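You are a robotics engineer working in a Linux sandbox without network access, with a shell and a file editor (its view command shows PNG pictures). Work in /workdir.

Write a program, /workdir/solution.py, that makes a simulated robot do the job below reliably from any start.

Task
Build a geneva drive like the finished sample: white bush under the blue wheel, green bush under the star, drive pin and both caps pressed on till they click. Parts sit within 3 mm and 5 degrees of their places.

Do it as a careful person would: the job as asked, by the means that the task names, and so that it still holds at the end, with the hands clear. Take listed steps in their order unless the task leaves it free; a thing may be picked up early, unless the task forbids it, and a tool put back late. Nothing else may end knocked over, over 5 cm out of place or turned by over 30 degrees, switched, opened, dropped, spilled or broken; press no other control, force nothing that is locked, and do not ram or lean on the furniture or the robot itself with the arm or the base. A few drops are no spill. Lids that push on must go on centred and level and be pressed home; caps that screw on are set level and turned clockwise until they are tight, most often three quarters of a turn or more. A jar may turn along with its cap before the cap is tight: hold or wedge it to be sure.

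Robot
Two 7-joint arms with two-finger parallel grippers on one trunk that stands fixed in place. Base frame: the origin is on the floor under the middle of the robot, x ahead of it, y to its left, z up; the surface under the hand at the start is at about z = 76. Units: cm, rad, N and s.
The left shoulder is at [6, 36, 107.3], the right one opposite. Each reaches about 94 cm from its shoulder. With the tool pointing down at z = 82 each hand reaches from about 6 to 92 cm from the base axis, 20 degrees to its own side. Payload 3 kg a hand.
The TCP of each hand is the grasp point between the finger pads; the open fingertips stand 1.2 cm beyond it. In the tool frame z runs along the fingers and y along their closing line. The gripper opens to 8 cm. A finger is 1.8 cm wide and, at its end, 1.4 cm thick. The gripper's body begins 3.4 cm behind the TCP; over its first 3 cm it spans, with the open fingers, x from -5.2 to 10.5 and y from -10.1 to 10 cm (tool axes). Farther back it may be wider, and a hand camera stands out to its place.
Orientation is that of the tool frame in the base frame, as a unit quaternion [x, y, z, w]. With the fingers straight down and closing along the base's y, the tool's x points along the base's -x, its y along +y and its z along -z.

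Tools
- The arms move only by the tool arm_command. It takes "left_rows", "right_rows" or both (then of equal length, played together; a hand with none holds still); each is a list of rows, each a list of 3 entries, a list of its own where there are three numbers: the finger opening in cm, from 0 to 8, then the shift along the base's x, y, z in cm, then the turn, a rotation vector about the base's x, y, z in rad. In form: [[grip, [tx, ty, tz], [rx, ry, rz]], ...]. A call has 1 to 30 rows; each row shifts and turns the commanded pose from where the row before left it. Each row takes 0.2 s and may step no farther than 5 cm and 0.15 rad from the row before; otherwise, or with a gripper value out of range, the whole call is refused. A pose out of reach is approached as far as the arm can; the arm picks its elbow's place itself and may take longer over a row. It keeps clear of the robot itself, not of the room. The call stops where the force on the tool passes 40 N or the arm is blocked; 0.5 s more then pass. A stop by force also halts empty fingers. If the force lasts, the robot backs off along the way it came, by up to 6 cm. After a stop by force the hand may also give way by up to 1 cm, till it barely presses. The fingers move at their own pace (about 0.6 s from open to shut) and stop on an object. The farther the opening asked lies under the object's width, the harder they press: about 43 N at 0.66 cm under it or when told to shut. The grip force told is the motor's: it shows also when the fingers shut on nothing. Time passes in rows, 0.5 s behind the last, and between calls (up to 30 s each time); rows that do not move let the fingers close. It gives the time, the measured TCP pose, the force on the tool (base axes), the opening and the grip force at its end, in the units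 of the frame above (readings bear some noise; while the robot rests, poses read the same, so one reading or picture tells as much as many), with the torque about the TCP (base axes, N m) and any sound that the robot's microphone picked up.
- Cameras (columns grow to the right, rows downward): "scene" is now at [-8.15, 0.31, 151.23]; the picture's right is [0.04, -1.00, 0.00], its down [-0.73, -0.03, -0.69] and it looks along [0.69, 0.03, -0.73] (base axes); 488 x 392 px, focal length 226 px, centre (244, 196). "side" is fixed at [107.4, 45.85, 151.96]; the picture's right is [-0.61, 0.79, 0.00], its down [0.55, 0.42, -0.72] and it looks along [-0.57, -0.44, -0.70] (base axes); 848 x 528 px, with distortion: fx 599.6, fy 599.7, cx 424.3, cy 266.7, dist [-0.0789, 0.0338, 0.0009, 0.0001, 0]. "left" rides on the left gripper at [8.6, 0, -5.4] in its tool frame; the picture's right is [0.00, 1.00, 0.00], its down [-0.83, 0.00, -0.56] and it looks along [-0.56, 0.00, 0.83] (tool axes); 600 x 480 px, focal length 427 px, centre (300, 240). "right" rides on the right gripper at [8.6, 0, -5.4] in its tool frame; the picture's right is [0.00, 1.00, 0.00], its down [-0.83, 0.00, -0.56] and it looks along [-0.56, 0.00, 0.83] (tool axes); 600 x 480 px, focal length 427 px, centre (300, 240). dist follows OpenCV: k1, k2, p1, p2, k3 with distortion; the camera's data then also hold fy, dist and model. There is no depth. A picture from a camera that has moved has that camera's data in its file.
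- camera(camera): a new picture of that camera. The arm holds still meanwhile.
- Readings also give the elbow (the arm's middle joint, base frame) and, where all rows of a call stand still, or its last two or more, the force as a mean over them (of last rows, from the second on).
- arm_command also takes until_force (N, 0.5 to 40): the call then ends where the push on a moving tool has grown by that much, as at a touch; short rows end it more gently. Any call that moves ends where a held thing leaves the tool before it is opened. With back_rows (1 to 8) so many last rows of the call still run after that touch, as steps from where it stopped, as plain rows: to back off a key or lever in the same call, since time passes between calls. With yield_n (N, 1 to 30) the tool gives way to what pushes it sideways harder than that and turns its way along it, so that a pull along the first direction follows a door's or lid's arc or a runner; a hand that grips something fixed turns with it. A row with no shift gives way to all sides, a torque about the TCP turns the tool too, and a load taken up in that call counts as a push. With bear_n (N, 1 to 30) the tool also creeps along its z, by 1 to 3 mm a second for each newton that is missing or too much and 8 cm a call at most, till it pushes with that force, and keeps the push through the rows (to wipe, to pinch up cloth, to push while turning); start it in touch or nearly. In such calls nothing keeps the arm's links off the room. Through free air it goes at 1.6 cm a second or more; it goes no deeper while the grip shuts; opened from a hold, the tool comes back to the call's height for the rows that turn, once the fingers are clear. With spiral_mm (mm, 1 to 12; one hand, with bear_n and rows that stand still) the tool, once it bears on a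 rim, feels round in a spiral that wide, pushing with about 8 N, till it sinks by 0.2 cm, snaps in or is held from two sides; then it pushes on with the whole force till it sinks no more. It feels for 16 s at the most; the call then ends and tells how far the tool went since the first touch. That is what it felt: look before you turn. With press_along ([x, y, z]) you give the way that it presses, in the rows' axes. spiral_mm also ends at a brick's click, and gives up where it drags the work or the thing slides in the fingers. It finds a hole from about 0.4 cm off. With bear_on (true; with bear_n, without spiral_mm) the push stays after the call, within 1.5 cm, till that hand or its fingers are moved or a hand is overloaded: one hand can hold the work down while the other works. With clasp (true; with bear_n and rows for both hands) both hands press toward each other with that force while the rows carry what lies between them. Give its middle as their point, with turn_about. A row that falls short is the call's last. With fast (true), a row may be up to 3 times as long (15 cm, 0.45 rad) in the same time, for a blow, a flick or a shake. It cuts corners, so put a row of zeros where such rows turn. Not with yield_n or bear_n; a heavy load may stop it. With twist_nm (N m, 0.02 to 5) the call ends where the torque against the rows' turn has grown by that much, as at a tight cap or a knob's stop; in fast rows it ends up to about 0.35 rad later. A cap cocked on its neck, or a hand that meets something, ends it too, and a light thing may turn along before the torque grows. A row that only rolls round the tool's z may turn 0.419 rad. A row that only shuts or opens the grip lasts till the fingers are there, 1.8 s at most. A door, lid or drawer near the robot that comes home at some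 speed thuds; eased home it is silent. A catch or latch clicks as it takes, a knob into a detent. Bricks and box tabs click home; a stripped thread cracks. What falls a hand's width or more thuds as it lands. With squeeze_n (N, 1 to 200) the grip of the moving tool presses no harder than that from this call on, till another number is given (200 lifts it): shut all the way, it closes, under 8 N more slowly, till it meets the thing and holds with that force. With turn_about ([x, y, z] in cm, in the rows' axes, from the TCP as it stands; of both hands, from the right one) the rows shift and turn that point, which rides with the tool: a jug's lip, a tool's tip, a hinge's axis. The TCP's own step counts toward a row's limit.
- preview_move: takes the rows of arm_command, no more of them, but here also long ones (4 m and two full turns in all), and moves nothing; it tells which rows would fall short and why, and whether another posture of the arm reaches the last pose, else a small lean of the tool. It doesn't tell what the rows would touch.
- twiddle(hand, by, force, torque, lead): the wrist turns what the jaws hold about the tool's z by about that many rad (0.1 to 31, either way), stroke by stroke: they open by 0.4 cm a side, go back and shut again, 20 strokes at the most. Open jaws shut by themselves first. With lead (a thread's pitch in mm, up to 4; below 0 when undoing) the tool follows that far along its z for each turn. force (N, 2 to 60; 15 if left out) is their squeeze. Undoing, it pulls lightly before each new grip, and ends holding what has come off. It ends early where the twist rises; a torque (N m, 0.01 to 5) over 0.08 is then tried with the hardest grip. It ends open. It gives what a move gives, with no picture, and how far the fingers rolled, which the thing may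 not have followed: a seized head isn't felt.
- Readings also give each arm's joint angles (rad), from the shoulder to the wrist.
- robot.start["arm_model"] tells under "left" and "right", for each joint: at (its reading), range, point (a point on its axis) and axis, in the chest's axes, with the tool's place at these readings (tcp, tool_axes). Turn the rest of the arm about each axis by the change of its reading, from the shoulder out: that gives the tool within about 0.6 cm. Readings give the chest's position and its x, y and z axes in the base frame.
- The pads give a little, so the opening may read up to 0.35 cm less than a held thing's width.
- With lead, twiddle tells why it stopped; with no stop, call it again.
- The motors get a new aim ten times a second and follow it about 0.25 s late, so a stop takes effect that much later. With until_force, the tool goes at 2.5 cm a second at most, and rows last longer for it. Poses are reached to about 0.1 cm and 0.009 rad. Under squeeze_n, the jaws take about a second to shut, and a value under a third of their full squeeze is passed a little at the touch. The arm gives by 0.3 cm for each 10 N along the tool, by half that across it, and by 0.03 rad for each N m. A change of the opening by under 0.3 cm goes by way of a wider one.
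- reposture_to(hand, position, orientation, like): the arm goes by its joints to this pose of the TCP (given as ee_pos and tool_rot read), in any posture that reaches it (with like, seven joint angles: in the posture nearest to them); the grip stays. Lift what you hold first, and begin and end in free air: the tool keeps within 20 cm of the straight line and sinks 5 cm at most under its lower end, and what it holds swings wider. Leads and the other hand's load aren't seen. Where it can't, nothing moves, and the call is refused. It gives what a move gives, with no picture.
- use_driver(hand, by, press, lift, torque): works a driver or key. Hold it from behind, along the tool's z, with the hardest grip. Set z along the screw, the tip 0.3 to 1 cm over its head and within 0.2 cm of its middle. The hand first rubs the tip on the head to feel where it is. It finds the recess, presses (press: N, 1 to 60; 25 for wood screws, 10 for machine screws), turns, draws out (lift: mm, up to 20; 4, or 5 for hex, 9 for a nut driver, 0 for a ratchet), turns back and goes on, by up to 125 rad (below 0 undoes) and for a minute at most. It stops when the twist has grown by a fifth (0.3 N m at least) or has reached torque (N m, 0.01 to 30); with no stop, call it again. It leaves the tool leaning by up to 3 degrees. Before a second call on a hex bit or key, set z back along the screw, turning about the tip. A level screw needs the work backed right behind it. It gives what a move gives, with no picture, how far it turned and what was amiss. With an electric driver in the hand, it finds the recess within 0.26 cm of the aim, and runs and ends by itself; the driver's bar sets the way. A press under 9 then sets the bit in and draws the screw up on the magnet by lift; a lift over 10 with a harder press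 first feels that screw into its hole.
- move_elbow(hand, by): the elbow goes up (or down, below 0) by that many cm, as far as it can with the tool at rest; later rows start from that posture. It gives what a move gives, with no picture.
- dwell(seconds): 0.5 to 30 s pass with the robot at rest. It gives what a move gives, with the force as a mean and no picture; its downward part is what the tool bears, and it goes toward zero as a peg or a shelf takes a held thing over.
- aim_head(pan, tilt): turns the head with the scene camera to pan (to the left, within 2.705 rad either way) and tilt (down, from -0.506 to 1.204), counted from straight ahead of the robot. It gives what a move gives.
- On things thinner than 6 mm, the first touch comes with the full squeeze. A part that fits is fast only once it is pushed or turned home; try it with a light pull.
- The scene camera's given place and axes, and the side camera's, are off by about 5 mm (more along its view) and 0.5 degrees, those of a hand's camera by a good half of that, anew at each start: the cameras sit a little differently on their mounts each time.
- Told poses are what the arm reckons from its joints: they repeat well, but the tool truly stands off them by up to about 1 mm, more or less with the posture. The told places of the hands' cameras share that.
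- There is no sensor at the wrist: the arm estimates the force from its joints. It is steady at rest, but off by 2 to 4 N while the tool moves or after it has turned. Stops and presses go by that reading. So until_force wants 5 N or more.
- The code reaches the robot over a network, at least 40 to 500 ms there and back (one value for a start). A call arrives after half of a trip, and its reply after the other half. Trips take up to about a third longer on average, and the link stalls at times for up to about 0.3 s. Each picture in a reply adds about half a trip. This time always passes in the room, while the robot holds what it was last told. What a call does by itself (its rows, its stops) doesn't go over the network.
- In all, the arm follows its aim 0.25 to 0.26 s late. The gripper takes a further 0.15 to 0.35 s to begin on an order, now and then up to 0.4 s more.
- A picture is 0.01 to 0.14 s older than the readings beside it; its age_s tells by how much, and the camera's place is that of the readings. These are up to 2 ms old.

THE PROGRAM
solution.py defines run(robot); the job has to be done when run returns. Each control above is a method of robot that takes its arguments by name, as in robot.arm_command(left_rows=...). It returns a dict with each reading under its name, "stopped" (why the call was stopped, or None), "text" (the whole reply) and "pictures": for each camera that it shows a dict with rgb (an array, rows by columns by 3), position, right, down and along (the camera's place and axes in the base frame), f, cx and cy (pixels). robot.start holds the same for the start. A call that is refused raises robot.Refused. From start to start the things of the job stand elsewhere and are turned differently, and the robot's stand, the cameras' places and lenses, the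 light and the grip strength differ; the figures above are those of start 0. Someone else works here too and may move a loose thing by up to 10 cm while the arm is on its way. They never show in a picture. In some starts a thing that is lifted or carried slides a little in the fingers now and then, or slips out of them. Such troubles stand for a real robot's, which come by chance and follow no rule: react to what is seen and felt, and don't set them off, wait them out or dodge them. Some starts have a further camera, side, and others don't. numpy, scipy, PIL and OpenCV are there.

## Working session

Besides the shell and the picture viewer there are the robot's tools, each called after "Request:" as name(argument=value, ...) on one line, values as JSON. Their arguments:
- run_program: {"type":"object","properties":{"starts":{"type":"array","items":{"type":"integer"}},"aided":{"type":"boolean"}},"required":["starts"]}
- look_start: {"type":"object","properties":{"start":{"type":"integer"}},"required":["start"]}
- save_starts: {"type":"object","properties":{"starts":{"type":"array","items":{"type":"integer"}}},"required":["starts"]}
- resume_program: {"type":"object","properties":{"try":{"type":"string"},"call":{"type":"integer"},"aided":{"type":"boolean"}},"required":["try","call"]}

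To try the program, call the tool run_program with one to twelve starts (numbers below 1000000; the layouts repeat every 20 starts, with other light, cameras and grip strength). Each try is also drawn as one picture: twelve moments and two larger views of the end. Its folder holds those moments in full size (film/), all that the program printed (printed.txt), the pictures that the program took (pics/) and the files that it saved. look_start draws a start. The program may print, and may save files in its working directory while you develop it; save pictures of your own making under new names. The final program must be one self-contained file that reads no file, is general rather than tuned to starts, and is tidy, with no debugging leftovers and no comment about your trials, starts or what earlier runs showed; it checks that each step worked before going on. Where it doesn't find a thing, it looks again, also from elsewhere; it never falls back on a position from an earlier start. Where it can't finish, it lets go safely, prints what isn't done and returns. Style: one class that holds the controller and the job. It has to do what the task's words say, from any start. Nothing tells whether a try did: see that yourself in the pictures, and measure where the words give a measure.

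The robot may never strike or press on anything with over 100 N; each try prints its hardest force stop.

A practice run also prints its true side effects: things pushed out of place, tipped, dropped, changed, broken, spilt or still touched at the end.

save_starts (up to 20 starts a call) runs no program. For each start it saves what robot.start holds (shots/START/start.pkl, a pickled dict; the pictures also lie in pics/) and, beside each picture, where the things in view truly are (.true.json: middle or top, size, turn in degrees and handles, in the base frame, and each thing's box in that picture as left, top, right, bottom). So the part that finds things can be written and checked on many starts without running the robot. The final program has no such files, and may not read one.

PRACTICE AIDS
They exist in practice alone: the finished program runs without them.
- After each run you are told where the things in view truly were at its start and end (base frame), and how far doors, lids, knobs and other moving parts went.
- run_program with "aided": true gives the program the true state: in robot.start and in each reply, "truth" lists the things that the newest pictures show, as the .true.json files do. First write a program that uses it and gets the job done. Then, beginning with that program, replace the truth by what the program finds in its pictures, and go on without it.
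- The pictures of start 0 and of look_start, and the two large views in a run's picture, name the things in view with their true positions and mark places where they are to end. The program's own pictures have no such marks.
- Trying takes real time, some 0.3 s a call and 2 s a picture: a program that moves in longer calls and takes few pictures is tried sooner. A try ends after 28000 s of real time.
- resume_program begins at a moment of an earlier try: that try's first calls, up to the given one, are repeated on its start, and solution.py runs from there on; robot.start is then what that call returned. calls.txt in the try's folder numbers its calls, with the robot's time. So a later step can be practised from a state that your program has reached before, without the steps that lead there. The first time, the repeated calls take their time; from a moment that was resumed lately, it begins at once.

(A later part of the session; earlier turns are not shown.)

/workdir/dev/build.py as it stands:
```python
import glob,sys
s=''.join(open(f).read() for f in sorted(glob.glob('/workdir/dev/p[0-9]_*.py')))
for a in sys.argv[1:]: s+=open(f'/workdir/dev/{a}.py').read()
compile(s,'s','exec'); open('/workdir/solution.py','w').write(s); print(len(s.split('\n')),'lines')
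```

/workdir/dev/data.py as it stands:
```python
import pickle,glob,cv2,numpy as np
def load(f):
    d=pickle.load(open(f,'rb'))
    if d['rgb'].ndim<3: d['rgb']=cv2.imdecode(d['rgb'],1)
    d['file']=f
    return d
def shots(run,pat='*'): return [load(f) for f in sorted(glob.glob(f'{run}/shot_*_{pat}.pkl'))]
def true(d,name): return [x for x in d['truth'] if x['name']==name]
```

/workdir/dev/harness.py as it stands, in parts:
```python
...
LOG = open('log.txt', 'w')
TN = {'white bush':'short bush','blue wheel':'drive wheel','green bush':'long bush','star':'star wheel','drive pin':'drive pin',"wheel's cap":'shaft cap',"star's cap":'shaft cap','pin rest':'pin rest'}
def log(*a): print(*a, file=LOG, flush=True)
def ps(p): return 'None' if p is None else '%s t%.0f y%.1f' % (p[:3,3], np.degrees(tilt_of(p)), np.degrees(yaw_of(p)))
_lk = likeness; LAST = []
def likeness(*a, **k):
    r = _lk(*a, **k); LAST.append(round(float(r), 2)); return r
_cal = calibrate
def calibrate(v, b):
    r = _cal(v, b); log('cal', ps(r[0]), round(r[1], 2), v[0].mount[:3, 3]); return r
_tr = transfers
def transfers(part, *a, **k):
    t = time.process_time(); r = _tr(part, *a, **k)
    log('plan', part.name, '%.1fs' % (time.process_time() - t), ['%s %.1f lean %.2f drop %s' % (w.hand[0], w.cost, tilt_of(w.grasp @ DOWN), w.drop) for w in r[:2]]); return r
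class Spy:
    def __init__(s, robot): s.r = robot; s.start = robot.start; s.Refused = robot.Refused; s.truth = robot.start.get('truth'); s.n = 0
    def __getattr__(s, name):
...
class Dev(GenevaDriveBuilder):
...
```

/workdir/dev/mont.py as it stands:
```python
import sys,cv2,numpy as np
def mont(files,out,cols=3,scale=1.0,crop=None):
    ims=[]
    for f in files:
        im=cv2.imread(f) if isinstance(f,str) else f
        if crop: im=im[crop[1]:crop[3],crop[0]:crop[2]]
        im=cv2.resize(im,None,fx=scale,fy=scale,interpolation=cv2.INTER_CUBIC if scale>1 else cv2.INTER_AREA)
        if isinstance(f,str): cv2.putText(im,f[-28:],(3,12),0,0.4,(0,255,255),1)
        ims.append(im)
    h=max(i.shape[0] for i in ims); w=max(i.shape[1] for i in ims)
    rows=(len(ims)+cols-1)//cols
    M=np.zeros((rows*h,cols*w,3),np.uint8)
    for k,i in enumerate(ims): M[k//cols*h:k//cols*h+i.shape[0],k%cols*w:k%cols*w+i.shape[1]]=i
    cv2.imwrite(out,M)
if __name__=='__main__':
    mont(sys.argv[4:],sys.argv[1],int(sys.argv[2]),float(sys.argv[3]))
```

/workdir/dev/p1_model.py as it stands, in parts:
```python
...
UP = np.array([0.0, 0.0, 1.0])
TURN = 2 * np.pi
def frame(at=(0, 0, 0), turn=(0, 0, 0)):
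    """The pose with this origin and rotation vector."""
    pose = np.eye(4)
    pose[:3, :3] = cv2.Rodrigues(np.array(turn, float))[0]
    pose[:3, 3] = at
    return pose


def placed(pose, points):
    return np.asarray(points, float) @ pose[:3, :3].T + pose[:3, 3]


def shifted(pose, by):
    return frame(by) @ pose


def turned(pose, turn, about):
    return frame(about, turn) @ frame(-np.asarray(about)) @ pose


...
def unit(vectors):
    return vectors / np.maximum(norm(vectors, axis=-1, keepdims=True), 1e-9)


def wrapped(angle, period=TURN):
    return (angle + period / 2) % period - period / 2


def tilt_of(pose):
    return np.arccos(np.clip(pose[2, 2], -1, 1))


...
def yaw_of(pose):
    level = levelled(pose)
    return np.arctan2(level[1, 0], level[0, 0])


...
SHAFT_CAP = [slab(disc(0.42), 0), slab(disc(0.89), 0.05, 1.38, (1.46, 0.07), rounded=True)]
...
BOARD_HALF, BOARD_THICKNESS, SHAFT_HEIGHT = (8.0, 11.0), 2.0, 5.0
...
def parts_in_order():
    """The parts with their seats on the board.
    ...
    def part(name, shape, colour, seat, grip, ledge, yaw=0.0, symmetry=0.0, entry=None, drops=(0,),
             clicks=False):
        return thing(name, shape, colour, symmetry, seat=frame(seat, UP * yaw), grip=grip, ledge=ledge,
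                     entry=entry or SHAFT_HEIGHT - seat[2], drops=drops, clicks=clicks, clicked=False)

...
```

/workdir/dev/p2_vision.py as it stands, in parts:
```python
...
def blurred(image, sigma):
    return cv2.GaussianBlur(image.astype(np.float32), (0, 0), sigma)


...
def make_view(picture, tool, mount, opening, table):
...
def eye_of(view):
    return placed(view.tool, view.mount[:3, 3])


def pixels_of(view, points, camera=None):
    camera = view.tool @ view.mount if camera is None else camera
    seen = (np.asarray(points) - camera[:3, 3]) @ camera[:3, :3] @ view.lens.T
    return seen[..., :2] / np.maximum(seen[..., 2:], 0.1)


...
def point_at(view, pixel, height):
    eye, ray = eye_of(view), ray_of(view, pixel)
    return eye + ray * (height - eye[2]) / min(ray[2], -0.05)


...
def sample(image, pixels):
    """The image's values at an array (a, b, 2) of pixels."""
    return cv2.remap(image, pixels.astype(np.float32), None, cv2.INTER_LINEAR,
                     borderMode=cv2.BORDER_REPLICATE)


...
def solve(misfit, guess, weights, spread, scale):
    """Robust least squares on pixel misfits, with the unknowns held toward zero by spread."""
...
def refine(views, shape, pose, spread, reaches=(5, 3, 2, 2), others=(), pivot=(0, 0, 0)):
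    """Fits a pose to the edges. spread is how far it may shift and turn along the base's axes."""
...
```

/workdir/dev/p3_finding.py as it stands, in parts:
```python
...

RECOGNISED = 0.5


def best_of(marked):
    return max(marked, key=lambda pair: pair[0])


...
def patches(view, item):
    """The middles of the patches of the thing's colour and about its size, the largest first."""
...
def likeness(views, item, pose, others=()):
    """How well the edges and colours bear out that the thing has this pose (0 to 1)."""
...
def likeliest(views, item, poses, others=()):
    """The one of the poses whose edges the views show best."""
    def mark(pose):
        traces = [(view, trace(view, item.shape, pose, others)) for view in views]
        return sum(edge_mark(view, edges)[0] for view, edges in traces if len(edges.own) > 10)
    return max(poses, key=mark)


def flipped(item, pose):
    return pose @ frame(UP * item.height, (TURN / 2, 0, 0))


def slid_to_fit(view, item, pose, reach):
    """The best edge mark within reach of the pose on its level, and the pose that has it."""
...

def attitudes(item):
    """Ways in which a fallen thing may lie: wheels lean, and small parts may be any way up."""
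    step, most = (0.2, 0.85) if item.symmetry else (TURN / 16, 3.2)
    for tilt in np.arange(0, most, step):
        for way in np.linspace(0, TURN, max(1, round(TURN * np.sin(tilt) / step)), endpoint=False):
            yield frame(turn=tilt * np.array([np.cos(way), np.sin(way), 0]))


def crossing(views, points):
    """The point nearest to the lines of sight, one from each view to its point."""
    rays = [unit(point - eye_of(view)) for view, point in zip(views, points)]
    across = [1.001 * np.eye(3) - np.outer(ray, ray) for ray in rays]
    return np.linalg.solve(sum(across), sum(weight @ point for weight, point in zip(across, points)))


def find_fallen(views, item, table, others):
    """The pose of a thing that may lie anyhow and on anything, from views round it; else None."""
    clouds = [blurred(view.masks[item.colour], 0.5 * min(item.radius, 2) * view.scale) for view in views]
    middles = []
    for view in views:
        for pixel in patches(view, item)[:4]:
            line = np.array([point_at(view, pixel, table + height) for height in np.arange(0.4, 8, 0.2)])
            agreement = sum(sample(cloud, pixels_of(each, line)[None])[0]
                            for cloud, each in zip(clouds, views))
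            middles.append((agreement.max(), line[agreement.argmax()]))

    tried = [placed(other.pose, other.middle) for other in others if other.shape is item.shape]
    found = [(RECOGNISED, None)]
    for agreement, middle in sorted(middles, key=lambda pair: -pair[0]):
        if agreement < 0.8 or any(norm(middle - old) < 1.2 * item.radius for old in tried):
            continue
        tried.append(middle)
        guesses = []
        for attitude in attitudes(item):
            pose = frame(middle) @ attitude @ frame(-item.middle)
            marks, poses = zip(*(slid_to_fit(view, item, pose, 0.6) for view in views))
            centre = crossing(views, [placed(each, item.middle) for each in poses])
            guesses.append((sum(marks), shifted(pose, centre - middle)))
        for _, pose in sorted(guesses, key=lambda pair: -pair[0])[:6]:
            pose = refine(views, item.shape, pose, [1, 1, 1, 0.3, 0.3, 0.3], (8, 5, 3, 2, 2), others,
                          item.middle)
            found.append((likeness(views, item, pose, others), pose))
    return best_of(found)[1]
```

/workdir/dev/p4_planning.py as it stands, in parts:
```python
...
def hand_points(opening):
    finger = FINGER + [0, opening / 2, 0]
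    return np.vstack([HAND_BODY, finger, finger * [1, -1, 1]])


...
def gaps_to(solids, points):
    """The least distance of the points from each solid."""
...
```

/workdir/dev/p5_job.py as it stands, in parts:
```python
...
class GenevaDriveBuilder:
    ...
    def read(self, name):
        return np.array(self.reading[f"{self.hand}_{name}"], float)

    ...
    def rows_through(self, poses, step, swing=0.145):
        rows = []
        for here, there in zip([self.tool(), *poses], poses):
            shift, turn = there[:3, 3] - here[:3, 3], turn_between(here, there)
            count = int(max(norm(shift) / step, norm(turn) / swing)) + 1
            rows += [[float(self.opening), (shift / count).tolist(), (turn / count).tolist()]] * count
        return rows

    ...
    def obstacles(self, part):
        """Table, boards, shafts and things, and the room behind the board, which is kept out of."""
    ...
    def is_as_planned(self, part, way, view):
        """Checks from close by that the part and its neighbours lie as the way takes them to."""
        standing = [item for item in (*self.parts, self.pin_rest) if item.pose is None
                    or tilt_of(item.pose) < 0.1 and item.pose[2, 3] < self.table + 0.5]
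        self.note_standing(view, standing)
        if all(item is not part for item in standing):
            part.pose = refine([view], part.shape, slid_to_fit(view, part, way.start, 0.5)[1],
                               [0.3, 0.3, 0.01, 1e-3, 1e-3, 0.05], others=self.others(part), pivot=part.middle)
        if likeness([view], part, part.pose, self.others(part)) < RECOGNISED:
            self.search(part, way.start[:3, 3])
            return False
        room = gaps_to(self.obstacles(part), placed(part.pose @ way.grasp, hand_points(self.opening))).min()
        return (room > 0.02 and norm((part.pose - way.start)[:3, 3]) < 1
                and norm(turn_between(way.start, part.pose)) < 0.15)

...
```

```bash
cd /workdir/runs; for s in 4 8 17; do echo == $s; cut -c1-210 007_start$s/log.txt; done; ls 007_start8
```

```text
== 4
cal [60.01 12.03 78.02] t0 y0.0 0.2 [ 8.43 -0.41 -5.62]
cal [60.02 12.   78.02] t0 y0.0 0.18 [ 8.53  0.08 -5.52]
 #34 t80 l survey  sample [60.49 51.99 78.12] t0 y-0.1
   white bush [60.81 31.59 76.02] t0 y-0.0
   blue wheel [46.74 -7.8  76.02] t0 y-169.4
   green bush [48.32 20.87 76.02] t0 y0.0
   star [62.55 -9.73 76.02] t0 y3.2
   drive pin [48.85 32.28 76.02] t0 y0.0
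   wheel's cap [42.82  6.68 76.02] t0 y0.0
   star's cap [47.1  26.49 76.02] t0 y0.0
   pin rest [66.09 32.07 76.02] t0 y0.0 L [0.15, 0.19]
plan white bush 1.6s ['l 4.0 lean 0.00 drop 0.6', 'l 4.1 lean 0.10 drop 0.6']
 #41 t95 l pick True [60.74 31.69 76.02] t0 y-0.0 err [-0.06  0.09  0.02] tt0 hold [0.03 0.01 0.8 ] w 2.07 f 25 L [0.0, 0.81]
 #43 t99 l check_hold True [60.85 16.41 84.32] t0 y-0.0 err [-0.05  0.01  0.02] tt0 hold [0.03 0.01 0.8 ] L [0.63, 0.62]
 #46 t104 l insert True off [-0.02  0.04  0.64] L []
 #49 t108 l find_on_seat 0.04 [60.83 16.51 78.06] t0 y0.0 err [ 0.03  0.01 -0.04] tt0 off [ 0.    0.01 -0.01] L [0.61]
plan blue wheel 0.9s ['l 0.6 lean 0.00 drop 0', 'r 0.6 lean 0.00 drop 0']
 #56 t120 l pick True [46.68 -7.82 76.01] t0 y-169.9 err [-0.01 -0.02 -0.04] tt0 yerr 0.1 hold [-0.05  0.01  0.83] w 1.52 f 25 L [0.0, 0.87]
 #58 t126 l check_hold True [60.8  16.6  83.65] t0 y88.9 err [ 0.1 -0.   0. ] tt1 yerr 0.9 hold [-0.05  0.01  1.52] L [0.87, 0.88]
 #61 t131 l insert True off [ 0.05 -0.   -0.  ] L []
 #64 t134 l find_on_seat 0.04 [60.83 16.5  79.03] t0 y89.0 err [ 0.03 -0.   -0.02] tt0 yerr 0.0 off [ 0.01  0.   -0.04] L [0.81]
plan green bush 3.1s ['r 1.0 lean 0.00 drop 0.6', 'l 1.0 lean 0.00 drop 0.6']
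 #73 t159 r pick True [48.23 20.84 76.02] t0 y0.1 err [-0.07 -0.06  0.02] tt0 hold [-0.01 -0.01  0.63] w 2.15 f 25 L [0.4, 0.84]
 #75 t163 r check_hold True [60.81  9.44 84.32] t0 y30.3 err [ 0.02 -0.06  0.02] tt0 hold [-0.01 -0.01  0.65] L [0.83, 0.83]
 #78 t168 r insert True off [-0.06 -0.08  0.53] L []
 #81 t172 r find_on_seat 0.05 [60.8   9.53 78.03] t0 y0.0 err [-0.    0.03 -0.07] tt0 off [-0.01  0.01 -0.04] L [0.73]
plan star 3.3s ['l 0.0 lean 0.00 drop 0', 'r 0.0 lean 0.00 drop 0']
 #86 t190 l pick False [62.56 -9.7  76.02] t0 y63.0 err [-0.04  0.   -0.03] tt0 yerr -0.0 L [0.0, 0.87]
plan star 3.3s ['l 0.0 lean 0.00 drop 0', 'r 0.0 lean 0.00 drop 0']
 #93 t202 l pick True [62.49 -9.76 76.02] t0 y63.1 err [-0.01  0.04 -0.03] tt0 yerr 0.1 hold [0.08 0.   0.63] w 2.11 f 25 L [0.0, 0.86]
 #95 t206 l check_hold True [60.77  9.51 84.33] t0 y60.1 err [-0.03  0.01 -0.02] tt0 yerr 0.1 hold [0.08 0.   0.66] L [0.82, 0.84]
 #98 t211 l insert True off [-0.01  0.03  0.02] L []
 #101 t215 l find_on_seat 0.02 [60.82  9.49 80.07] t0 y-0.3 err [ 0.02 -0.01  0.02] tt0 yerr -0.3 off [-0.01 -0.   -0.  ] L [0.85]
plan drive pin 0.9s ['l 0.4 lean 0.00 drop 0', 'l 0.7 lean 0.10 drop 0']
 #108 t227 l pick True [48.74 32.32 76.02] t0 y0.0 err [-0.06  0.02  0.02] tt0 hold [ 0.05 -0.01  0.16] w 1.64 f 25 L [0.0, 0.87]
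 #110 t231 l check_hold True [60.92 20.05 81.17] t0 y-29.9 err [-0.08  0.04 -0.03] tt0 hold [ 0.05 -0.01  0.16] L [0.79, 0.73]
 #110 t231 l pin_hole  [60.83 16.5  79.03] t0 y88.7 err [ 0.03 -0.   -0.02] tt0 yerr -0.3 L []
    #113 236.0 {'until_force': 16} [60.99, 20.01, 82.74] F [2.4, 0.2, 1.8] w 1.64 snap row 9 (left hand): the force on the tool changed by as much as w
 #113 t236 l insert True off [ 0.07  0.04 -0.04] L []
 #114 t237 l turn_crank  [60.82 16.5  79.07] t0 y90.4 L []
 #117 t241 l find_on_seat 0.05 [60.78 19.99 79.17] t0 y0.0 err [-0.02 -0.01 -0.03] tt1 off [-0.01 -0.01 -0.06] L [0.85]
plan wheel's cap 1.2s ['r 3.1 lean 0.00 drop 0', 'l 3.2 lean 0.00 drop 0']
 #125 t259 r pick True [42.82  6.52 76.02] t0 y0.1 err [-0.08 -0.08 -0.05] tt0 hold [ 0.06 -0.01  0.58] w 1.72 f 25 L [0.0, 0.89]
 #127 t263 r check_hold True [60.86 16.54 84.34] t0 y-9.8 err [-0.04 -0.06 -0.03] tt0 hold [ 0.06 -0.01  0.59] L [0.85, 0.85]
    #130 268.1 {'until_force': 16} [60.84, 16.54, 83.49] F [0.1, 1.7, 0.9] w 1.72 snap row 10 (right hand): the force on the tool changed by as much as
 #130 t268 r insert True off [ 0.   -0.05  0.02] L []
 #133 t272 r find_on_seat 0.05 [60.81 16.52 82.07] t0 y0.0 err [-0.09 -0.08 -0.1 ] tt0 off [-0. -0. -0.] L [0.94]
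plan star's cap 1.2s ['r 3.6 lean 0.00 drop 0', 'l 3.8 lean 0.10 drop 0']
 #140 t283 r pick True [46.93 26.39 76.02] t0 y0.1 err [ 0.03 -0.01 -0.05] tt0 hold [-0.02 -0.01  0.59] w 1.76 f 25 L [0.13, 0.9]
 #142 t288 r check_hold True [60.84  9.5  84.05] t0 y-19.7 err [-0.06 -0.   -0.12] tt1 hold [-0.02 -0.01  0.8 ] L [0.8, 0.79]
    #145 292.4 {'until_force': 16} [60.83, 9.54, 83.65] F [-1.2, -0.8, -0.3] w 1.72 snap row 10 (right hand): the force on the tool changed by as much as
 #145 t292 r insert True off [ 0.04  0.02 -0.02] L []
 #148 t296 r find_on_seat 0.04 [60.81  9.52 82.1 ] t0 y0.0 err [-0.09 -0.08 -0.07] tt0 off [ 0.   -0.    0.02] L [0.85]
 #156 t316 r follow_board  [60.08 12.09 78.02] t0 y-0.1 L []
 #156 t316 r find_on_seat 0.01 [60.88 16.58 79.01] t0 y90.0 err [-0.02  0.08 -0.04] tt0 yerr 0.0 off [-0.   -0.   -0.06] L [0.8]
 #156 t316 r find_on_seat 0.02 [60.87  9.58 80.07] t0 y-0.3 err [-0.03 -0.02  0.02] tt0 yerr -0.3 off [ 0. -0.  0.] L [0.87]
 #156 t316 r find_on_seat 0.07 [60.87 20.07 79.12] t0 y-0.1 err [-0.03  0.07 -0.08] tt1 off [-0.01 -0.02 -0.1 ] L [0.79]
 #156 t316 r find_on_seat 0.04 [60.88 16.6  81.96] t0 y-0.1 err [-0.02 -0.   -0.21] tt0 off [-0.01  0.01 -0.12] L [0.9]
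 #156 t316 r find_on_seat 0.05 [60.87  9.58 82.04] t0 y-0.1 err [-0.03 -0.02 -0.13] tt0 off [-0.   -0.01 -0.04] L [0.79]
 #156 t316 r inspect  [60.88 16.58 79.01] t0 y90.0 err [-0.02  0.08 -0.04] tt0 yerr 0.0 L []
cpu 37.074007073
== 8
cal [54.94 12.02 78.03] t0 y-0.0 0.2 [ 8.9   0.04 -5.43]
cal [55.02 11.95 78.04] t0 y0.0 0.23 [ 8.65 -0.21 -5.4 ]
 #34 t80 l survey  sample [55.44 51.92 78.2 ] t0 y0.1
   white bush [46.37 33.2  76.04] t0 y0.0
   blue wheel [38.3  -9.95 76.04] t0 y145.2
   green bush [56.19 37.25 76.04] t0 y-0.0
   star [ 56.8  -10.07  76.04] t0 y38.1
   drive pin [59.52 26.89 76.04] t0 y-0.0
   wheel's cap [48.38 27.25 76.04] t0 y-0.0
   star's cap [41.    1.41 76.04] t0 y0.0
   pin rest [60.95 32.03 76.04] t0 y0.0 L [0.05, 0.86]
plan white bush 2.9s ['l 4.1 lean 0.10 drop 0.6', 'l 4.2 lean 0.20 drop 0.6']
 #41 t96 l pick True [46.37 33.2  76.04] t0 y0.1 err [-0.03  0.    0.04] tt0 hold [-0.06 -0.    0.89] w 2.15 f 20 L [0.0, 0.82]
 #43 t100 l check_hold True [55.87 16.52 84.29] t0 y-20.0 err [-0.03  0.02 -0.01] tt0 hold [-0.06 -0.    0.89] L [0.67, 0.68]
 #46 t106 l insert True off [0.   0.05 0.59] L []
 #49 t110 l find_on_seat 0.04 [55.83 16.46 78.07] t0 y0.0 err [ 0.03 -0.04 -0.03] tt0 off [ 0.01  0.01 -0.02] L [0.61]
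plan blue wheel 1.0s ['l 0.5 lean 0.00 drop 0', 'r 0.6 lean 0.00 drop 0']
 #56 t122 l pick True [38.27 -9.95 76.03] t0 y144.9 err [-0.13 -0.05 -0.02] tt0 yerr -0.1 hold [0.01 0.01 0.85] w 1.52 f 20 L [0.13, 0.85]
 #58 t127 l check_hold True [55.81 16.43 84.04] t0 y84.9 err [ 0.02  0.02 -0.01] tt1 yerr -0.1 hold [0.01 0.01 1.12] L [0.79, 0.81]
 #61 t132 l insert True off [-0.01  0.03  0.02] L []
 #64 t136 l find_on_seat 0.08 [55.82 16.46 79.02] t0 y90.0 err [ 0.02 -0.04 -0.03] tt0 yerr -0.0 off [-0.    0.01 -0.07] L [0.8]
plan green bush 1.6s ['l 1.0 lean 0.00 drop 0.6', 'l 1.4 lean 0.10 drop 0.6']
 #71 t150 l pick True [56.17 37.19 76.04] t0 y0.1 err [-0.03 -0.    0.04] tt0 hold [-0.    0.01  0.65] w 2.15 f 20 L [0.0, 0.9]
 #73 t156 l check_hold True [55.83  9.48 83.98] t0 y-119.9 err [-0.07 -0.02 -0.02] tt0 hold [-0.    0.01  0.97] L [0.87, 0.88]
 #76 t162 l insert True off [-0.06  0.05  0.61] L []
 #79 t166 l find_on_seat 0.03 [55.81  9.45 78.03] t0 y0.0 err [ 0.01 -0.05 -0.07] tt0 off [-0.01 -0.   -0.06] L [0.66]
plan star 3.4s ['r 0.0 lean 0.00 drop 0', 'l 0.0 lean 0.00 drop 0']
 #87 t186 r pick True [ 56.78 -10.14  76.03] t0 y38.1 err [-0.12 -0.04 -0.02] tt0 yerr 0.1 hold [ 0.06 -0.01  0.68] w 2.11 f 20 L [0.0, 0.88]
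    #88 190.3 {} [55.68, 9.55, 86.94] F [0.1, 0.6, 0.0] w 0.0  row 15 (right hand): the held thing left the tool; the commanded
cpu 38.592209527
== 17
cal [74.94  1.95 77.94] t0 y-0.1 0.23 [ 8.83  0.05 -5.43]
cal [75.    2.   78.03] t0 y-0.0 0.27 [ 8.67 -0.22 -5.24]
 #34 t79 l survey  sample [75.47 41.85 78.26] t0 y0.1
   white bush [61.19 -6.29 76.03] t0 y0.0
   blue wheel [ 55.86 -19.51  76.03] t0 y-123.1
   green bush [57.12  4.23 76.03] t0 y0.0
   star [ 71.16 -20.96  76.03] t0 y27.8
   drive pin [82.94 16.21 76.03] t0 y-0.0
   wheel's cap [60.91 -1.99 76.03] t0 y0.0
   star's cap [61.88 21.92 76.03] t0 y-0.0
   pin rest [81.27 21.17 76.03] t0 y0.0 L [0.84, 0.63]
plan white bush 1.9s ['l 4.1 lean 0.00 drop 0.6', 'l 4.1 lean 0.10 drop 0.6']
 #41 t95 l pick True [61.19 -6.17 76.03] t0 y0.1 err [-0.01  0.13  0.03] tt0 hold [0.08 0.   0.79] w 2.05 f 29 L [0.0, 0.76]
 #43 t99 l check_hold True [75.72  6.51 84.31] t0 y10.0 err [-0.08  0.11  0.01] tt0 hold [0.08 0.   0.8 ] L [0.87, 0.87]
 #46 t104 l insert True off [-0.05  0.04  0.58] L []
 #49 t107 l find_on_seat 0.04 [75.8   6.51 78.07] t0 y-0.0 err [ 0.    0.01 -0.03] tt0 off [ 0.    0.01 -0.01] L [0.66]
plan blue wheel 0.8s ['l 0.7 lean 0.00 drop 0', 'l 1.0 lean 0.10 drop 0']
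 #52 t114 l pick False [ 58.9  -14.9   76.02] t0 y-121.9 err [ 0.1  -0.   -0.03] tt0 yerr 1.1 L [0.03, 0.82]
plan blue wheel 0.8s ['l 0.7 lean 0.00 drop 0', 'l 1.1 lean 0.10 drop 0']
 #59 t128 l pick True [ 58.74 -14.96  76.02] t0 y-122.6 err [-0.07  0.04 -0.03] tt0 yerr 0.4 hold [-0.   -0.01  0.71] w 1.56 f 29 L [0.0, 0.88]
 #61 t134 l check_hold True [75.68  6.48 84.32] t0 y91.1 err [ 0.09 -0.02 -0.03] tt1 yerr 1.1 hold [-0.   -0.01  0.74] L [0.91, 0.93]
 #64 t139 l insert True off [ 0.05 -0.01  0.05] L []
 #67 t142 l find_on_seat 0.03 [75.8   6.5  79.07] t0 y89.3 err [ 0.   -0.    0.02] tt0 yerr 0.3 off [ 0.01  0.   -0.01] L [0.84]
plan green bush 2.2s ['r 1.6 lean 0.20 drop 0.2', 'r 1.7 lean 0.10 drop 0.6']
 #75 t164 r pick True [56.99  4.2  75.94] t0 y0.0 err [-0.11 -0.1  -0.06] tt0 hold [0.04 0.01 0.9 ] w 2.05 f 29 L [0.28, 0.9]
 #77 t168 r check_hold True [75.74 -0.54 84.25] t0 y19.6 err [-0.05 -0.14 -0.05] tt0 hold [0.04 0.01 0.92] L [0.84, 0.84]
 #80 t173 r insert True off [-0.01 -0.03  0.24] L []
 #83 t176 r find_on_seat 0.02 [75.72 -0.55 78.04] t0 y-0.1 err [-0.08 -0.05 -0.06] tt0 off [-0.01  0.    0.05] L [0.68]
plan star 1.2s ['r 0.7 lean 0.10 drop 0', 'r 0.8 lean 0.00 drop 0']
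 #86 t182 r pick False [ 71.14 -20.91  75.94] t0 y87.9 err [-0.06 -0.01 -0.11] tt0 yerr -0.1 L [0.0, 0.9]
plan star 1.2s ['r 0.7 lean 0.10 drop 0', 'r 0.8 lean 0.00 drop 0']
 #93 t191 r pick True [ 71.15 -20.89  75.94] t0 y87.9 err [-0.05  0.01 -0.11] tt0 yerr -0.1 hold [ 0.04 -0.    0.76] w 2.13 f 29 L [0.0, 0.91]
 #95 t195 r check_hold True [75.68 -0.54 84.29] t0 y119.9 err [-0.12 -0.04 -0.06] tt0 yerr -0.1 hold [ 0.04 -0.    0.77] L [0.81, 0.81]
 #98 t200 r insert True off [-0.01  0.01  0.03] L []
 #101 t203 r find_on_seat 0.02 [75.73 -0.54 80.03] t0 y-0.3 err [-0.07 -0.04 -0.02] tt0 yerr -0.3 off [-0.    0.    0.04] L [0.83]
plan drive pin 0.4s ['l 1.3 lean 0.20 drop 0', 'l 1.5 lean 0.30 drop 0']
 #109 t222 l pick True [82.86 16.47 76.02] t0 y0.1 err [-0.14  0.06  0.02] tt0 hold [0.03 0.   0.35] w 1.60 f 29 L [0.0, 0.83]
 #111 t226 l check_hold True [75.81 10.02 81.21] t0 y-50.4 err [0.01 0.22 0.01] tt0 hold [0.03 0.   0.35] L [0.77, 0.79]
 #111 t226 l pin_hole  [75.78  6.58 79.07] t0 y89.0 err [-0.02  0.08  0.02] tt0 yerr -0.0 L []
    #114 230.9 {'until_force': 16} [75.92, 10.15, 82.96] F [1.8, 0.2, 1.9] w 1.6 snap row 11 (left hand): the force on the tool changed by as much as 
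 #114 t231 l insert True off [ 0.11  0.04 -0.02] L []
 #115 t232 l turn_crank  [75.8   6.5  79.08] t0 y90.3 L []
 #118 t235 l find_on_seat 0.07 [75.77 10.   79.24] t0 y-0.0 err [-0.03  0.1   0.04] tt1 off [-0.01 -0.    0.01] L [0.83]
plan wheel's cap 0.9s ['l 3.6 lean 0.00 drop 0', 'l 4.0 lean 0.10 drop 0']
 #125 t245 l pick True [60.91 -1.95 76.03] t0 y0.0 err [ 0.01  0.05 -0.04] tt0 hold [0.03 0.   0.66] w 1.75 f 29 L [0.35, 0.89]
 #127 t249 l check_hold True [75.76  6.56 84.26] t0 y-9.6 err [-0.04  0.06 -0.01] tt0 hold [0.03 0.   0.67] L [0.83, 0.79]
    #130 253.3 {'until_force': 16} [75.78, 6.53, 83.56] F [-0.5, 1.3, 0.6] w 1.75 snap row 9 (left hand): the force on the tool changed by as much as w
 #130 t253 l insert True off [-0.03  0.05 -0.  ] L []
 #133 t257 l find_on_seat 0.02 [75.8   6.5  81.99] t0 y-0.0 err [-0.   -0.   -0.18] tt0 off [ 0.    0.   -0.09] L [0.89]
plan star's cap 0.7s ['l 4.1 lean 0.10 drop 0', 'l 4.3 lean 0.20 drop 0']
 #140 t267 l pick True [61.81 22.2  76.03] t0 y0.1 err [-0.19  0.1  -0.04] tt0 hold [ 0.1  -0.01  0.66] w 1.71 f 29 L [0.27, 0.92]
 #142 t272 l check_hold True [76.05 -0.72 84.19] t4 y-10.4 err [ 0.11 -0.1  -0.08] tt3 hold [-0.2  -0.    0.85] L [0.67, 0.85]
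    #145 276.2 {'until_force': 16} [75.68, -0.43, 83.64] F [-1.2, 0.7, 0.9] w 1.67 snap row 11 (left hand): the force on the tool changed by as much as 
 #145 t276 l insert True off [ 0.06 -0.07 -0.09] L []
 #148 t280 l find_on_seat 0.07 [75.8  -0.49 81.93] t0 y-0.0 err [ 0.1   0.01 -0.24] tt0 off [ 0.    0.01 -0.16] L [0.82]
 #156 t299 l follow_board  [74.91  2.04 78.03] t0 y-0.2 L []
 #156 t299 l find_on_seat 0.03 [75.74  6.54 79.06] t0 y89.5 err [-0.06  0.04  0.01] tt0 yerr -0.5 off [ 0.01  0.01 -0.02] L [0.83]
 #156 t299 l find_on_seat 0.04 [75.71 -0.47 80.08] t0 y-0.3 err [0.01 0.03 0.03] tt0 yerr -0.3 off [ 0.01 -0.    0.  ] L [0.85]
 #156 t299 l find_on_seat 0.03 [75.76 10.04 79.16] t0 y-0.2 err [-0.04  0.04 -0.04] tt1 off [-0.01  0.   -0.07] L [0.85]
 #156 t299 l find_on_seat 0.03 [75.73  6.54 82.03] t0 y-0.2 err [ 0.03  0.04 -0.14] tt0 off [ 0.01  0.01 -0.06] L [0.92]
 #156 t299 l find_on_seat 0.05 [75.7  -0.47 82.05] t0 y-0.2 err [ 0.    0.03 -0.12] tt0 off [ 0.01 -0.01 -0.04] L [0.83]
 #156 t299 l inspect  [75.74  6.54 79.06] t0 y89.5 err [-0.06  0.04  0.01] tt0 yerr -0.5 L []
cpu 32.744655553
calls.txt
film
film.png
log.txt
pics
printed.txt
shot_003_survey.pkl
shot_005_measure_board.pkl
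shot_007_measure_board.pkl
shot_009_measure_board.pkl
shot_011_measure_board.pkl
shot_013_measure_board.pkl
shot_015_measure_board.pkl
shot_018_survey.pkl
shot_021_measure_board.pkl
shot_023_measure_board.pkl
shot_025_measure_board.pkl
shot_027_measure_board.pkl
shot_029_measure_board.pkl
shot_031_measure_board.pkl
shot_034_survey.pkl
shot_037_pick.pkl
shot_041_pick.pkl
shot_043_put_on.pkl
shot_049_check_seat.pkl
shot_052_pick.pkl
shot_056_pick.pkl
shot_058_put_on.pkl
shot_064_check_seat.pkl
shot_067_pick.pkl
shot_071_pick.pkl
shot_073_put_on.pkl
shot_079_check_seat.pkl
shot_083_pick.pkl
shot_087_pick.pkl
shot_093_search.pkl
shot_095_search.pkl
shot_097_search.pkl
shot_099_search.pkl
shot_102_search.pkl
shot_104_search.pkl
shot_106_search.pkl
shot_108_search.pkl
shot_111_search.pkl
shot_113_search.pkl
shot_115_search.pkl
shot_118_search.pkl
shot_120_search.pkl
shot_122_search.pkl
shot_124_search.pkl
shot_127_search.pkl
shot_129_search.pkl
shot_131_search.pkl
shot_133_search.pkl
shot_136_search.pkl
solution.py
```

View /workdir/start0/pics/000_side.png

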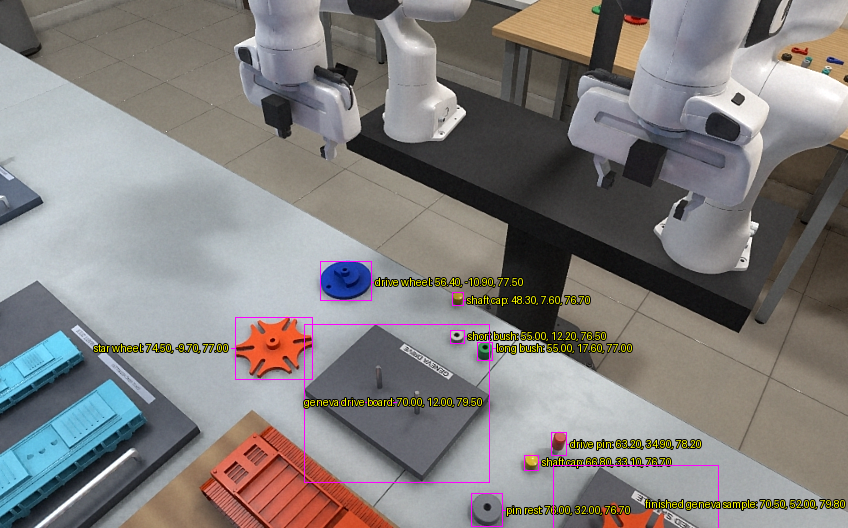

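```bash
cd /workdir/dev; cat > t9.py <<'E'
from lib import *
S=shots('../runs/007_start8','search')
mont([d['rgb'][...,::-1].copy() for d in S[:4]],'m.png',2,0.9)
for d in S[:2]: print([ (x['centre'],x['tilt'],x['yaw']) for x in true(d,'star wheel')])
print(S[1]['truth'][0])
E
python t9.py; cat ../runs/007_start8/printed.txt
```

```text
[([56.3, 2.1, 79.0], 0, -97.0)]
[([56.3, 2.1, 79.0], 0, -97.0)]
{'name': 'short bush', 'centre': [55.8, 16.5, 78.6], 'size': [2.2, 2.2, 1.0], 'yaw': 54.0, 'tilt': 0, 'foot_top_z': [78.1, 79.1]}
Stopped: the star isn't to be seen. Not done: star, drive pin, wheel's cap, star's cap.
```

View /workdir/dev/m.png

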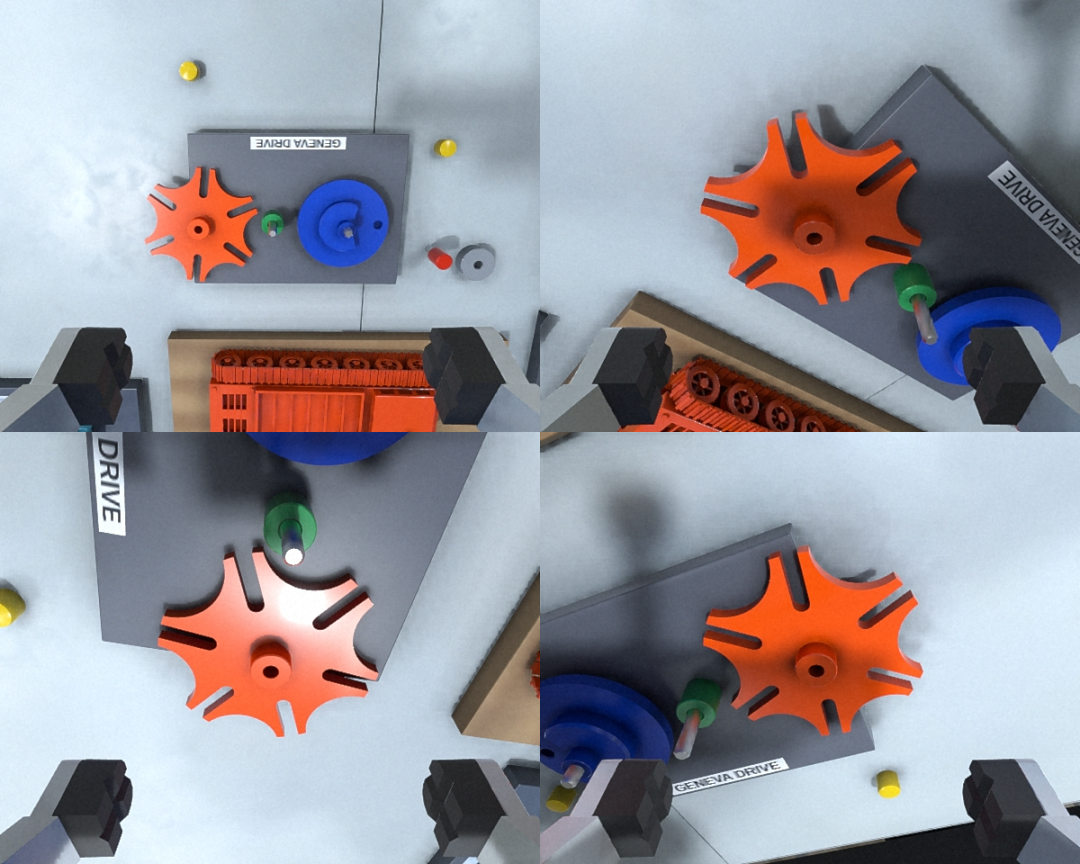

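```bash
cd /workdir/dev; python - <<'E'
s=open('p3_finding.py').read()
i=s.index('def attitudes(item):')
s=s[:i]+'''def crossing(views, points):
    """The point nearest to the lines of sight, one from each view to its point."""
    rays = [unit(point - eye_of(view)) for view, point in zip(views, points)]
    across = [1.001 * np.eye(3) - np.outer(ray, ray) for ray in rays]
    return np.linalg.solve(sum(across), sum(weight @ point for weight, point in zip(across, points)))


def small_part_guesses(views, item, middle):
    """The likeliest poses near middle of a round part that may be any way up."""
    guesses = []
    for tilt in np.linspace(0, np.pi, 9):
        for way in np.linspace(0, TURN, max(1, round(16 * np.sin(tilt))), endpoint=False):
            pose = frame(middle, tilt * np.array([np.cos(way), np.sin(way), 0])) @ frame(-item.middle)
            marks, poses = zip(*(slid_to_fit(view, item, pose, 0.6) for view in views))
            centre = crossing(views, [placed(each, item.middle) for each in poses])
            guesses.append((sum(marks), shifted(pose, centre - middle)))
    return [pose for _, pose in sorted(guesses, key=lambda pair: -pair[0])[:8]]


def wheel_guesses(views, item, middle):
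    """Poses near middle in which a wheel's plate covers its colour: the best of ever finer draws."""
    plate, random = item.shape[0], np.random.default_rng(0)
    probes = np.array([np.c_[plate.xy + out * plate.outward, np.zeros(len(plate.xy))][::3]
                       for out in (-0.4, 0.5)])
    guesses = []
    for lean in (0.05, 0.25, 0.5):
        mean, spread = np.r_[middle, 0, 0, 0], np.diag(np.square([1.5, 1.5, 2, lean, lean, 0.5]))
        for blur in np.geomspace(1.0, 0.15, 14):
            draws = random.multivariate_normal(mean, spread, 400)
            turns = (Rotation.from_rotvec(draws[:, 3:] * [1, 1, 0])
                     * Rotation.from_rotvec(draws[:, 3:] * UP))
            points = np.einsum("dij,spj->sdpi", turns.as_matrix(), probes) + draws[:, None, :3]
            inside, outside = sum(np.array([sample(cloud, side) for side in pixels_of(view, points)])
                                  for view in views
                                  for cloud in [blurred(view.masks[item.colour], blur * view.scale)])
            best = np.argsort((outside - inside).sum(1))[:40]
            mean, spread = draws[best].mean(0), 0.8 * np.cov(draws[best].T) + 0.3 * spread
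        pose = frame(draws[best[0], :3], turns[best[0]].as_rotvec()) @ frame(-item.middle)
        pose = refine(views, [plate], pose, ANYHOW, (8, 5, 3))
        spins = np.arange(0, item.symmetry, 0.08)
        guesses.append(likeliest(views, item, [pose @ frame(turn=UP * spin) for spin in spins]))
    return guesses


def right_way_round(views, item, pose):
    """Of a bush's two like poses the more upright, and of a cap's the one that has its dark bore."""
    def bore_darkness(each):
        ring = np.array([frame(turn=UP * angle)[:3, 0] for angle in np.arange(12) * TURN / 12])
        rings = placed(each, [0.65 * ring, 0.2 * ring])
        return sum(np.subtract(*sample(view.tone, pixels_of(view, rings)).mean((1, 2))) - 0.05
                   for view in views if unit(eye_of(view) - each[:3, 3]) @ each[:3, 2] > 0.25)

    if item.shape is SHAFT_CAP:
        return max((pose, flipped(item, pose)), key=bore_darkness)
    return flipped(item, pose) if len(item.shape) == 1 and pose[2, 2] < 0 else pose


def settled(item, pose, levels):
    """The pose made exact where the thing all but stands or lies, or all but rests on a level."""
    off = wrapped(tilt_of(pose), TURN / 4)
    if abs(off) * item.radius < 0.1:
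        pose = turned(pose, off * unit(np.cross(pose[:3, 2], UP)), placed(pose, item.middle))
    gap = min(levels - placed(pose, item.hull)[:, 2].min(), key=abs)
    return shifted(pose, UP * gap) if abs(gap) < 0.2 else pose


def find_fallen(views, item, table, others):
    """The pose of a thing that may lie anyhow and on anything, from views round it; else None."""
    clouds = [blurred(view.masks[item.colour], 0.5 * min(item.radius, 2) * view.scale) for view in views]
    middles = []
    for view in views:
        for pixel in patches(view, item)[:4]:
            line = np.array([point_at(view, pixel, table + height) for height in np.arange(0.4, 8, 0.2)])
            agreement = sum(sample(cloud, pixels_of(each, line)[None])[0]
                            for cloud, each in zip(clouds, views))
            middles.append((agreement.max(), line[agreement > 0.97 * agreement.max() - 1e-6].mean(0)))

    tried = [placed(other.pose, other.middle) for other in others if other.shape is item.shape]
    found = [(RECOGNISED, None)]
    for agreement, middle in sorted(middles, key=lambda pair: -pair[0]):
        if agreement < 0.8 or any(norm(middle - old) < 1.2 * item.radius for old in tried):
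            continue
        tried.append(middle)
        for pose in (wheel_guesses if item.symmetry else small_part_guesses)(views, item, middle):
            pose = refine(views, item.shape, pose, ANYHOW, (8, 5, 3, 2, 2), others, item.middle)
            found.append((likeness(views, item, pose, others), pose))
        if best_of(found)[0] > 0.7:
            break
    pose = best_of(found)[1]
    if pose is not None:
        pose = refine(views, item.shape, right_way_round(views, item, pose), ANYHOW, (2, 2), others, item.middle)
        return settled(item, pose, table + np.array([0, BOARD_THICKNESS]))
    return None
'''
s=s.replace("RECOGNISED = 0.5\n","RECOGNISED = 0.5\nANYHOW = (1, 1, 1, 0.3, 0.3, 0.3)\n")
open('p3_finding.py','w').write(s)
open('lib.py','a').write('''
TN = {'white bush':'short bush','blue wheel':'drive wheel','green bush':'long bush','star':'star wheel','drive pin':'drive pin',"wheel's cap":'shaft cap',"star's cap":'shaft cap','pin rest':'pin rest'}
def V(d):
    v=make_view(d,d['tool'],d['mount'],d['opening'],d['table']); v.d=d; return v
def ps(p): return 'None' if p is None else '%s t%.0f y%.1f' % (np.round(p[:3,3],2), np.degrees(tilt_of(p)), np.degrees(yaw_of(p)))
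def world(d):
    P=parts_in_order()
    for p,q in zip(P,d['poses']): p.pose=q
    return P
def err(d,part,pose):
    T=true(d,TN[part.name]) if d['truth'] else []
    if pose is None or not T: return ps(pose)+' TRUE %s'%[(x['centre'],x['tilt']) for x in T]
    c=placed(pose,UP*part.height/2); x=min(T,key=lambda x:norm(c-x['centre']))
    return ps(pose)+' err %s tt%s'%(np.round(c-x['centre'],2),x['tilt'])+(' yerr %.1f'%np.degrees(wrapped(yaw_of(pose)-np.radians(x['yaw']+(30 if part.symmetry<2 else 0)),part.symmetry)) if part.symmetry else '')
''')
E
cat > t9.py <<'E'
from lib import *
import time
S=shots('../runs/007_start8','search')
vs=[V(d) for d in S[1:4]]; P=world(S[1])
for k in (3,1,2):
    t=time.time(); p=find_fallen(vs,P[k],S[1]['table'],[q for q in P if q is not P[k] and q.pose is not None]); print(P[k].name,err(S[1],P[k],p),'%.1fs'%(time.time()-t), p is not None and likeness(vs,P[k],p))
E
python t9.py
```

```text
star [56.33  2.04 78.04] t0 y-7.3 err [ 0.03 -0.06 -0.01] tt0 yerr -0.3 1.9s 0.8584936777050421
blue wheel [55.8  16.45 78.96] t8 y69.6 err [-0.06 -0.24 -0.1 ] tt0 yerr -20.4 7.6s 0.5448748323403206
green bush [55.78  9.47 78.04] t0 y-2.0 err [-0.02 -0.03 -0.06] tt0 0.9s 0.6403028391813824
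```

```bash
cd /workdir/dev; python - <<'E'
s=open('p5_job.py').read()
s=s.replace("""        room = gaps_to(self.obstacles(part), placed(part.pose @ way.grasp, hand_points(self.opening))).min()
""","""        spin = yaw_of(inv(way.start) @ part.pose)
        part.pose = part.pose @ frame(turn=UP * ((wrapped(spin, part.symmetry) if part.symmetry else 0) - spin))
        room = gaps_to(self.obstacles(part), placed(part.pose @ way.grasp, hand_points(self.opening))).min()
""")
open('p5_job.py','w').write(s)
E
cat > x3.py <<'E'

# ---- simulated slips
import os
PROB = 0.6; SALT = 0; ONLY = None
_put = Dev.put_on; _mv = Dev.move
def _put_on(s, part, way):
    if not hasattr(s, 'rng'): s.rng = np.random.default_rng(int(s.robot.start['pictures']['left']['rgb'].sum()) + SALT); s.dropped = set()
    s.armed = part.name not in s.dropped and s.rng.random() < PROB and (ONLY is None or part.name in ONLY); s.dropped.add(part.name)
    return _put(s, part, way)
def _move(s, *poses, **k):
    if not getattr(s, 'armed', False): return _mv(s, *poses, **k)
    s.armed = False
    rows = s.rows_through(poses, 3.0); n = int(s.rng.integers(1, max(2, len(rows) - 1)))
    rows = rows[:n] + [[s.width + 1.5, r[1], r[2]] for r in (rows + [[0, [0, 0, 0], [0, 0, 0]]] * 5)[n:n + 5]]
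    for i in range(0, len(rows), 30): s.reading = s.robot.arm_command(**{s.hand + '_rows': rows[i:i + 30]})
    log('DROP', s.load.name, '#%d' % s.robot.n, s.read('ee_pos')); _mv(s, rest=6)
    return False
Dev.put_on = _put_on; Dev.move = _move
E
python build.py harness x3
```

```text
1413 lines
```

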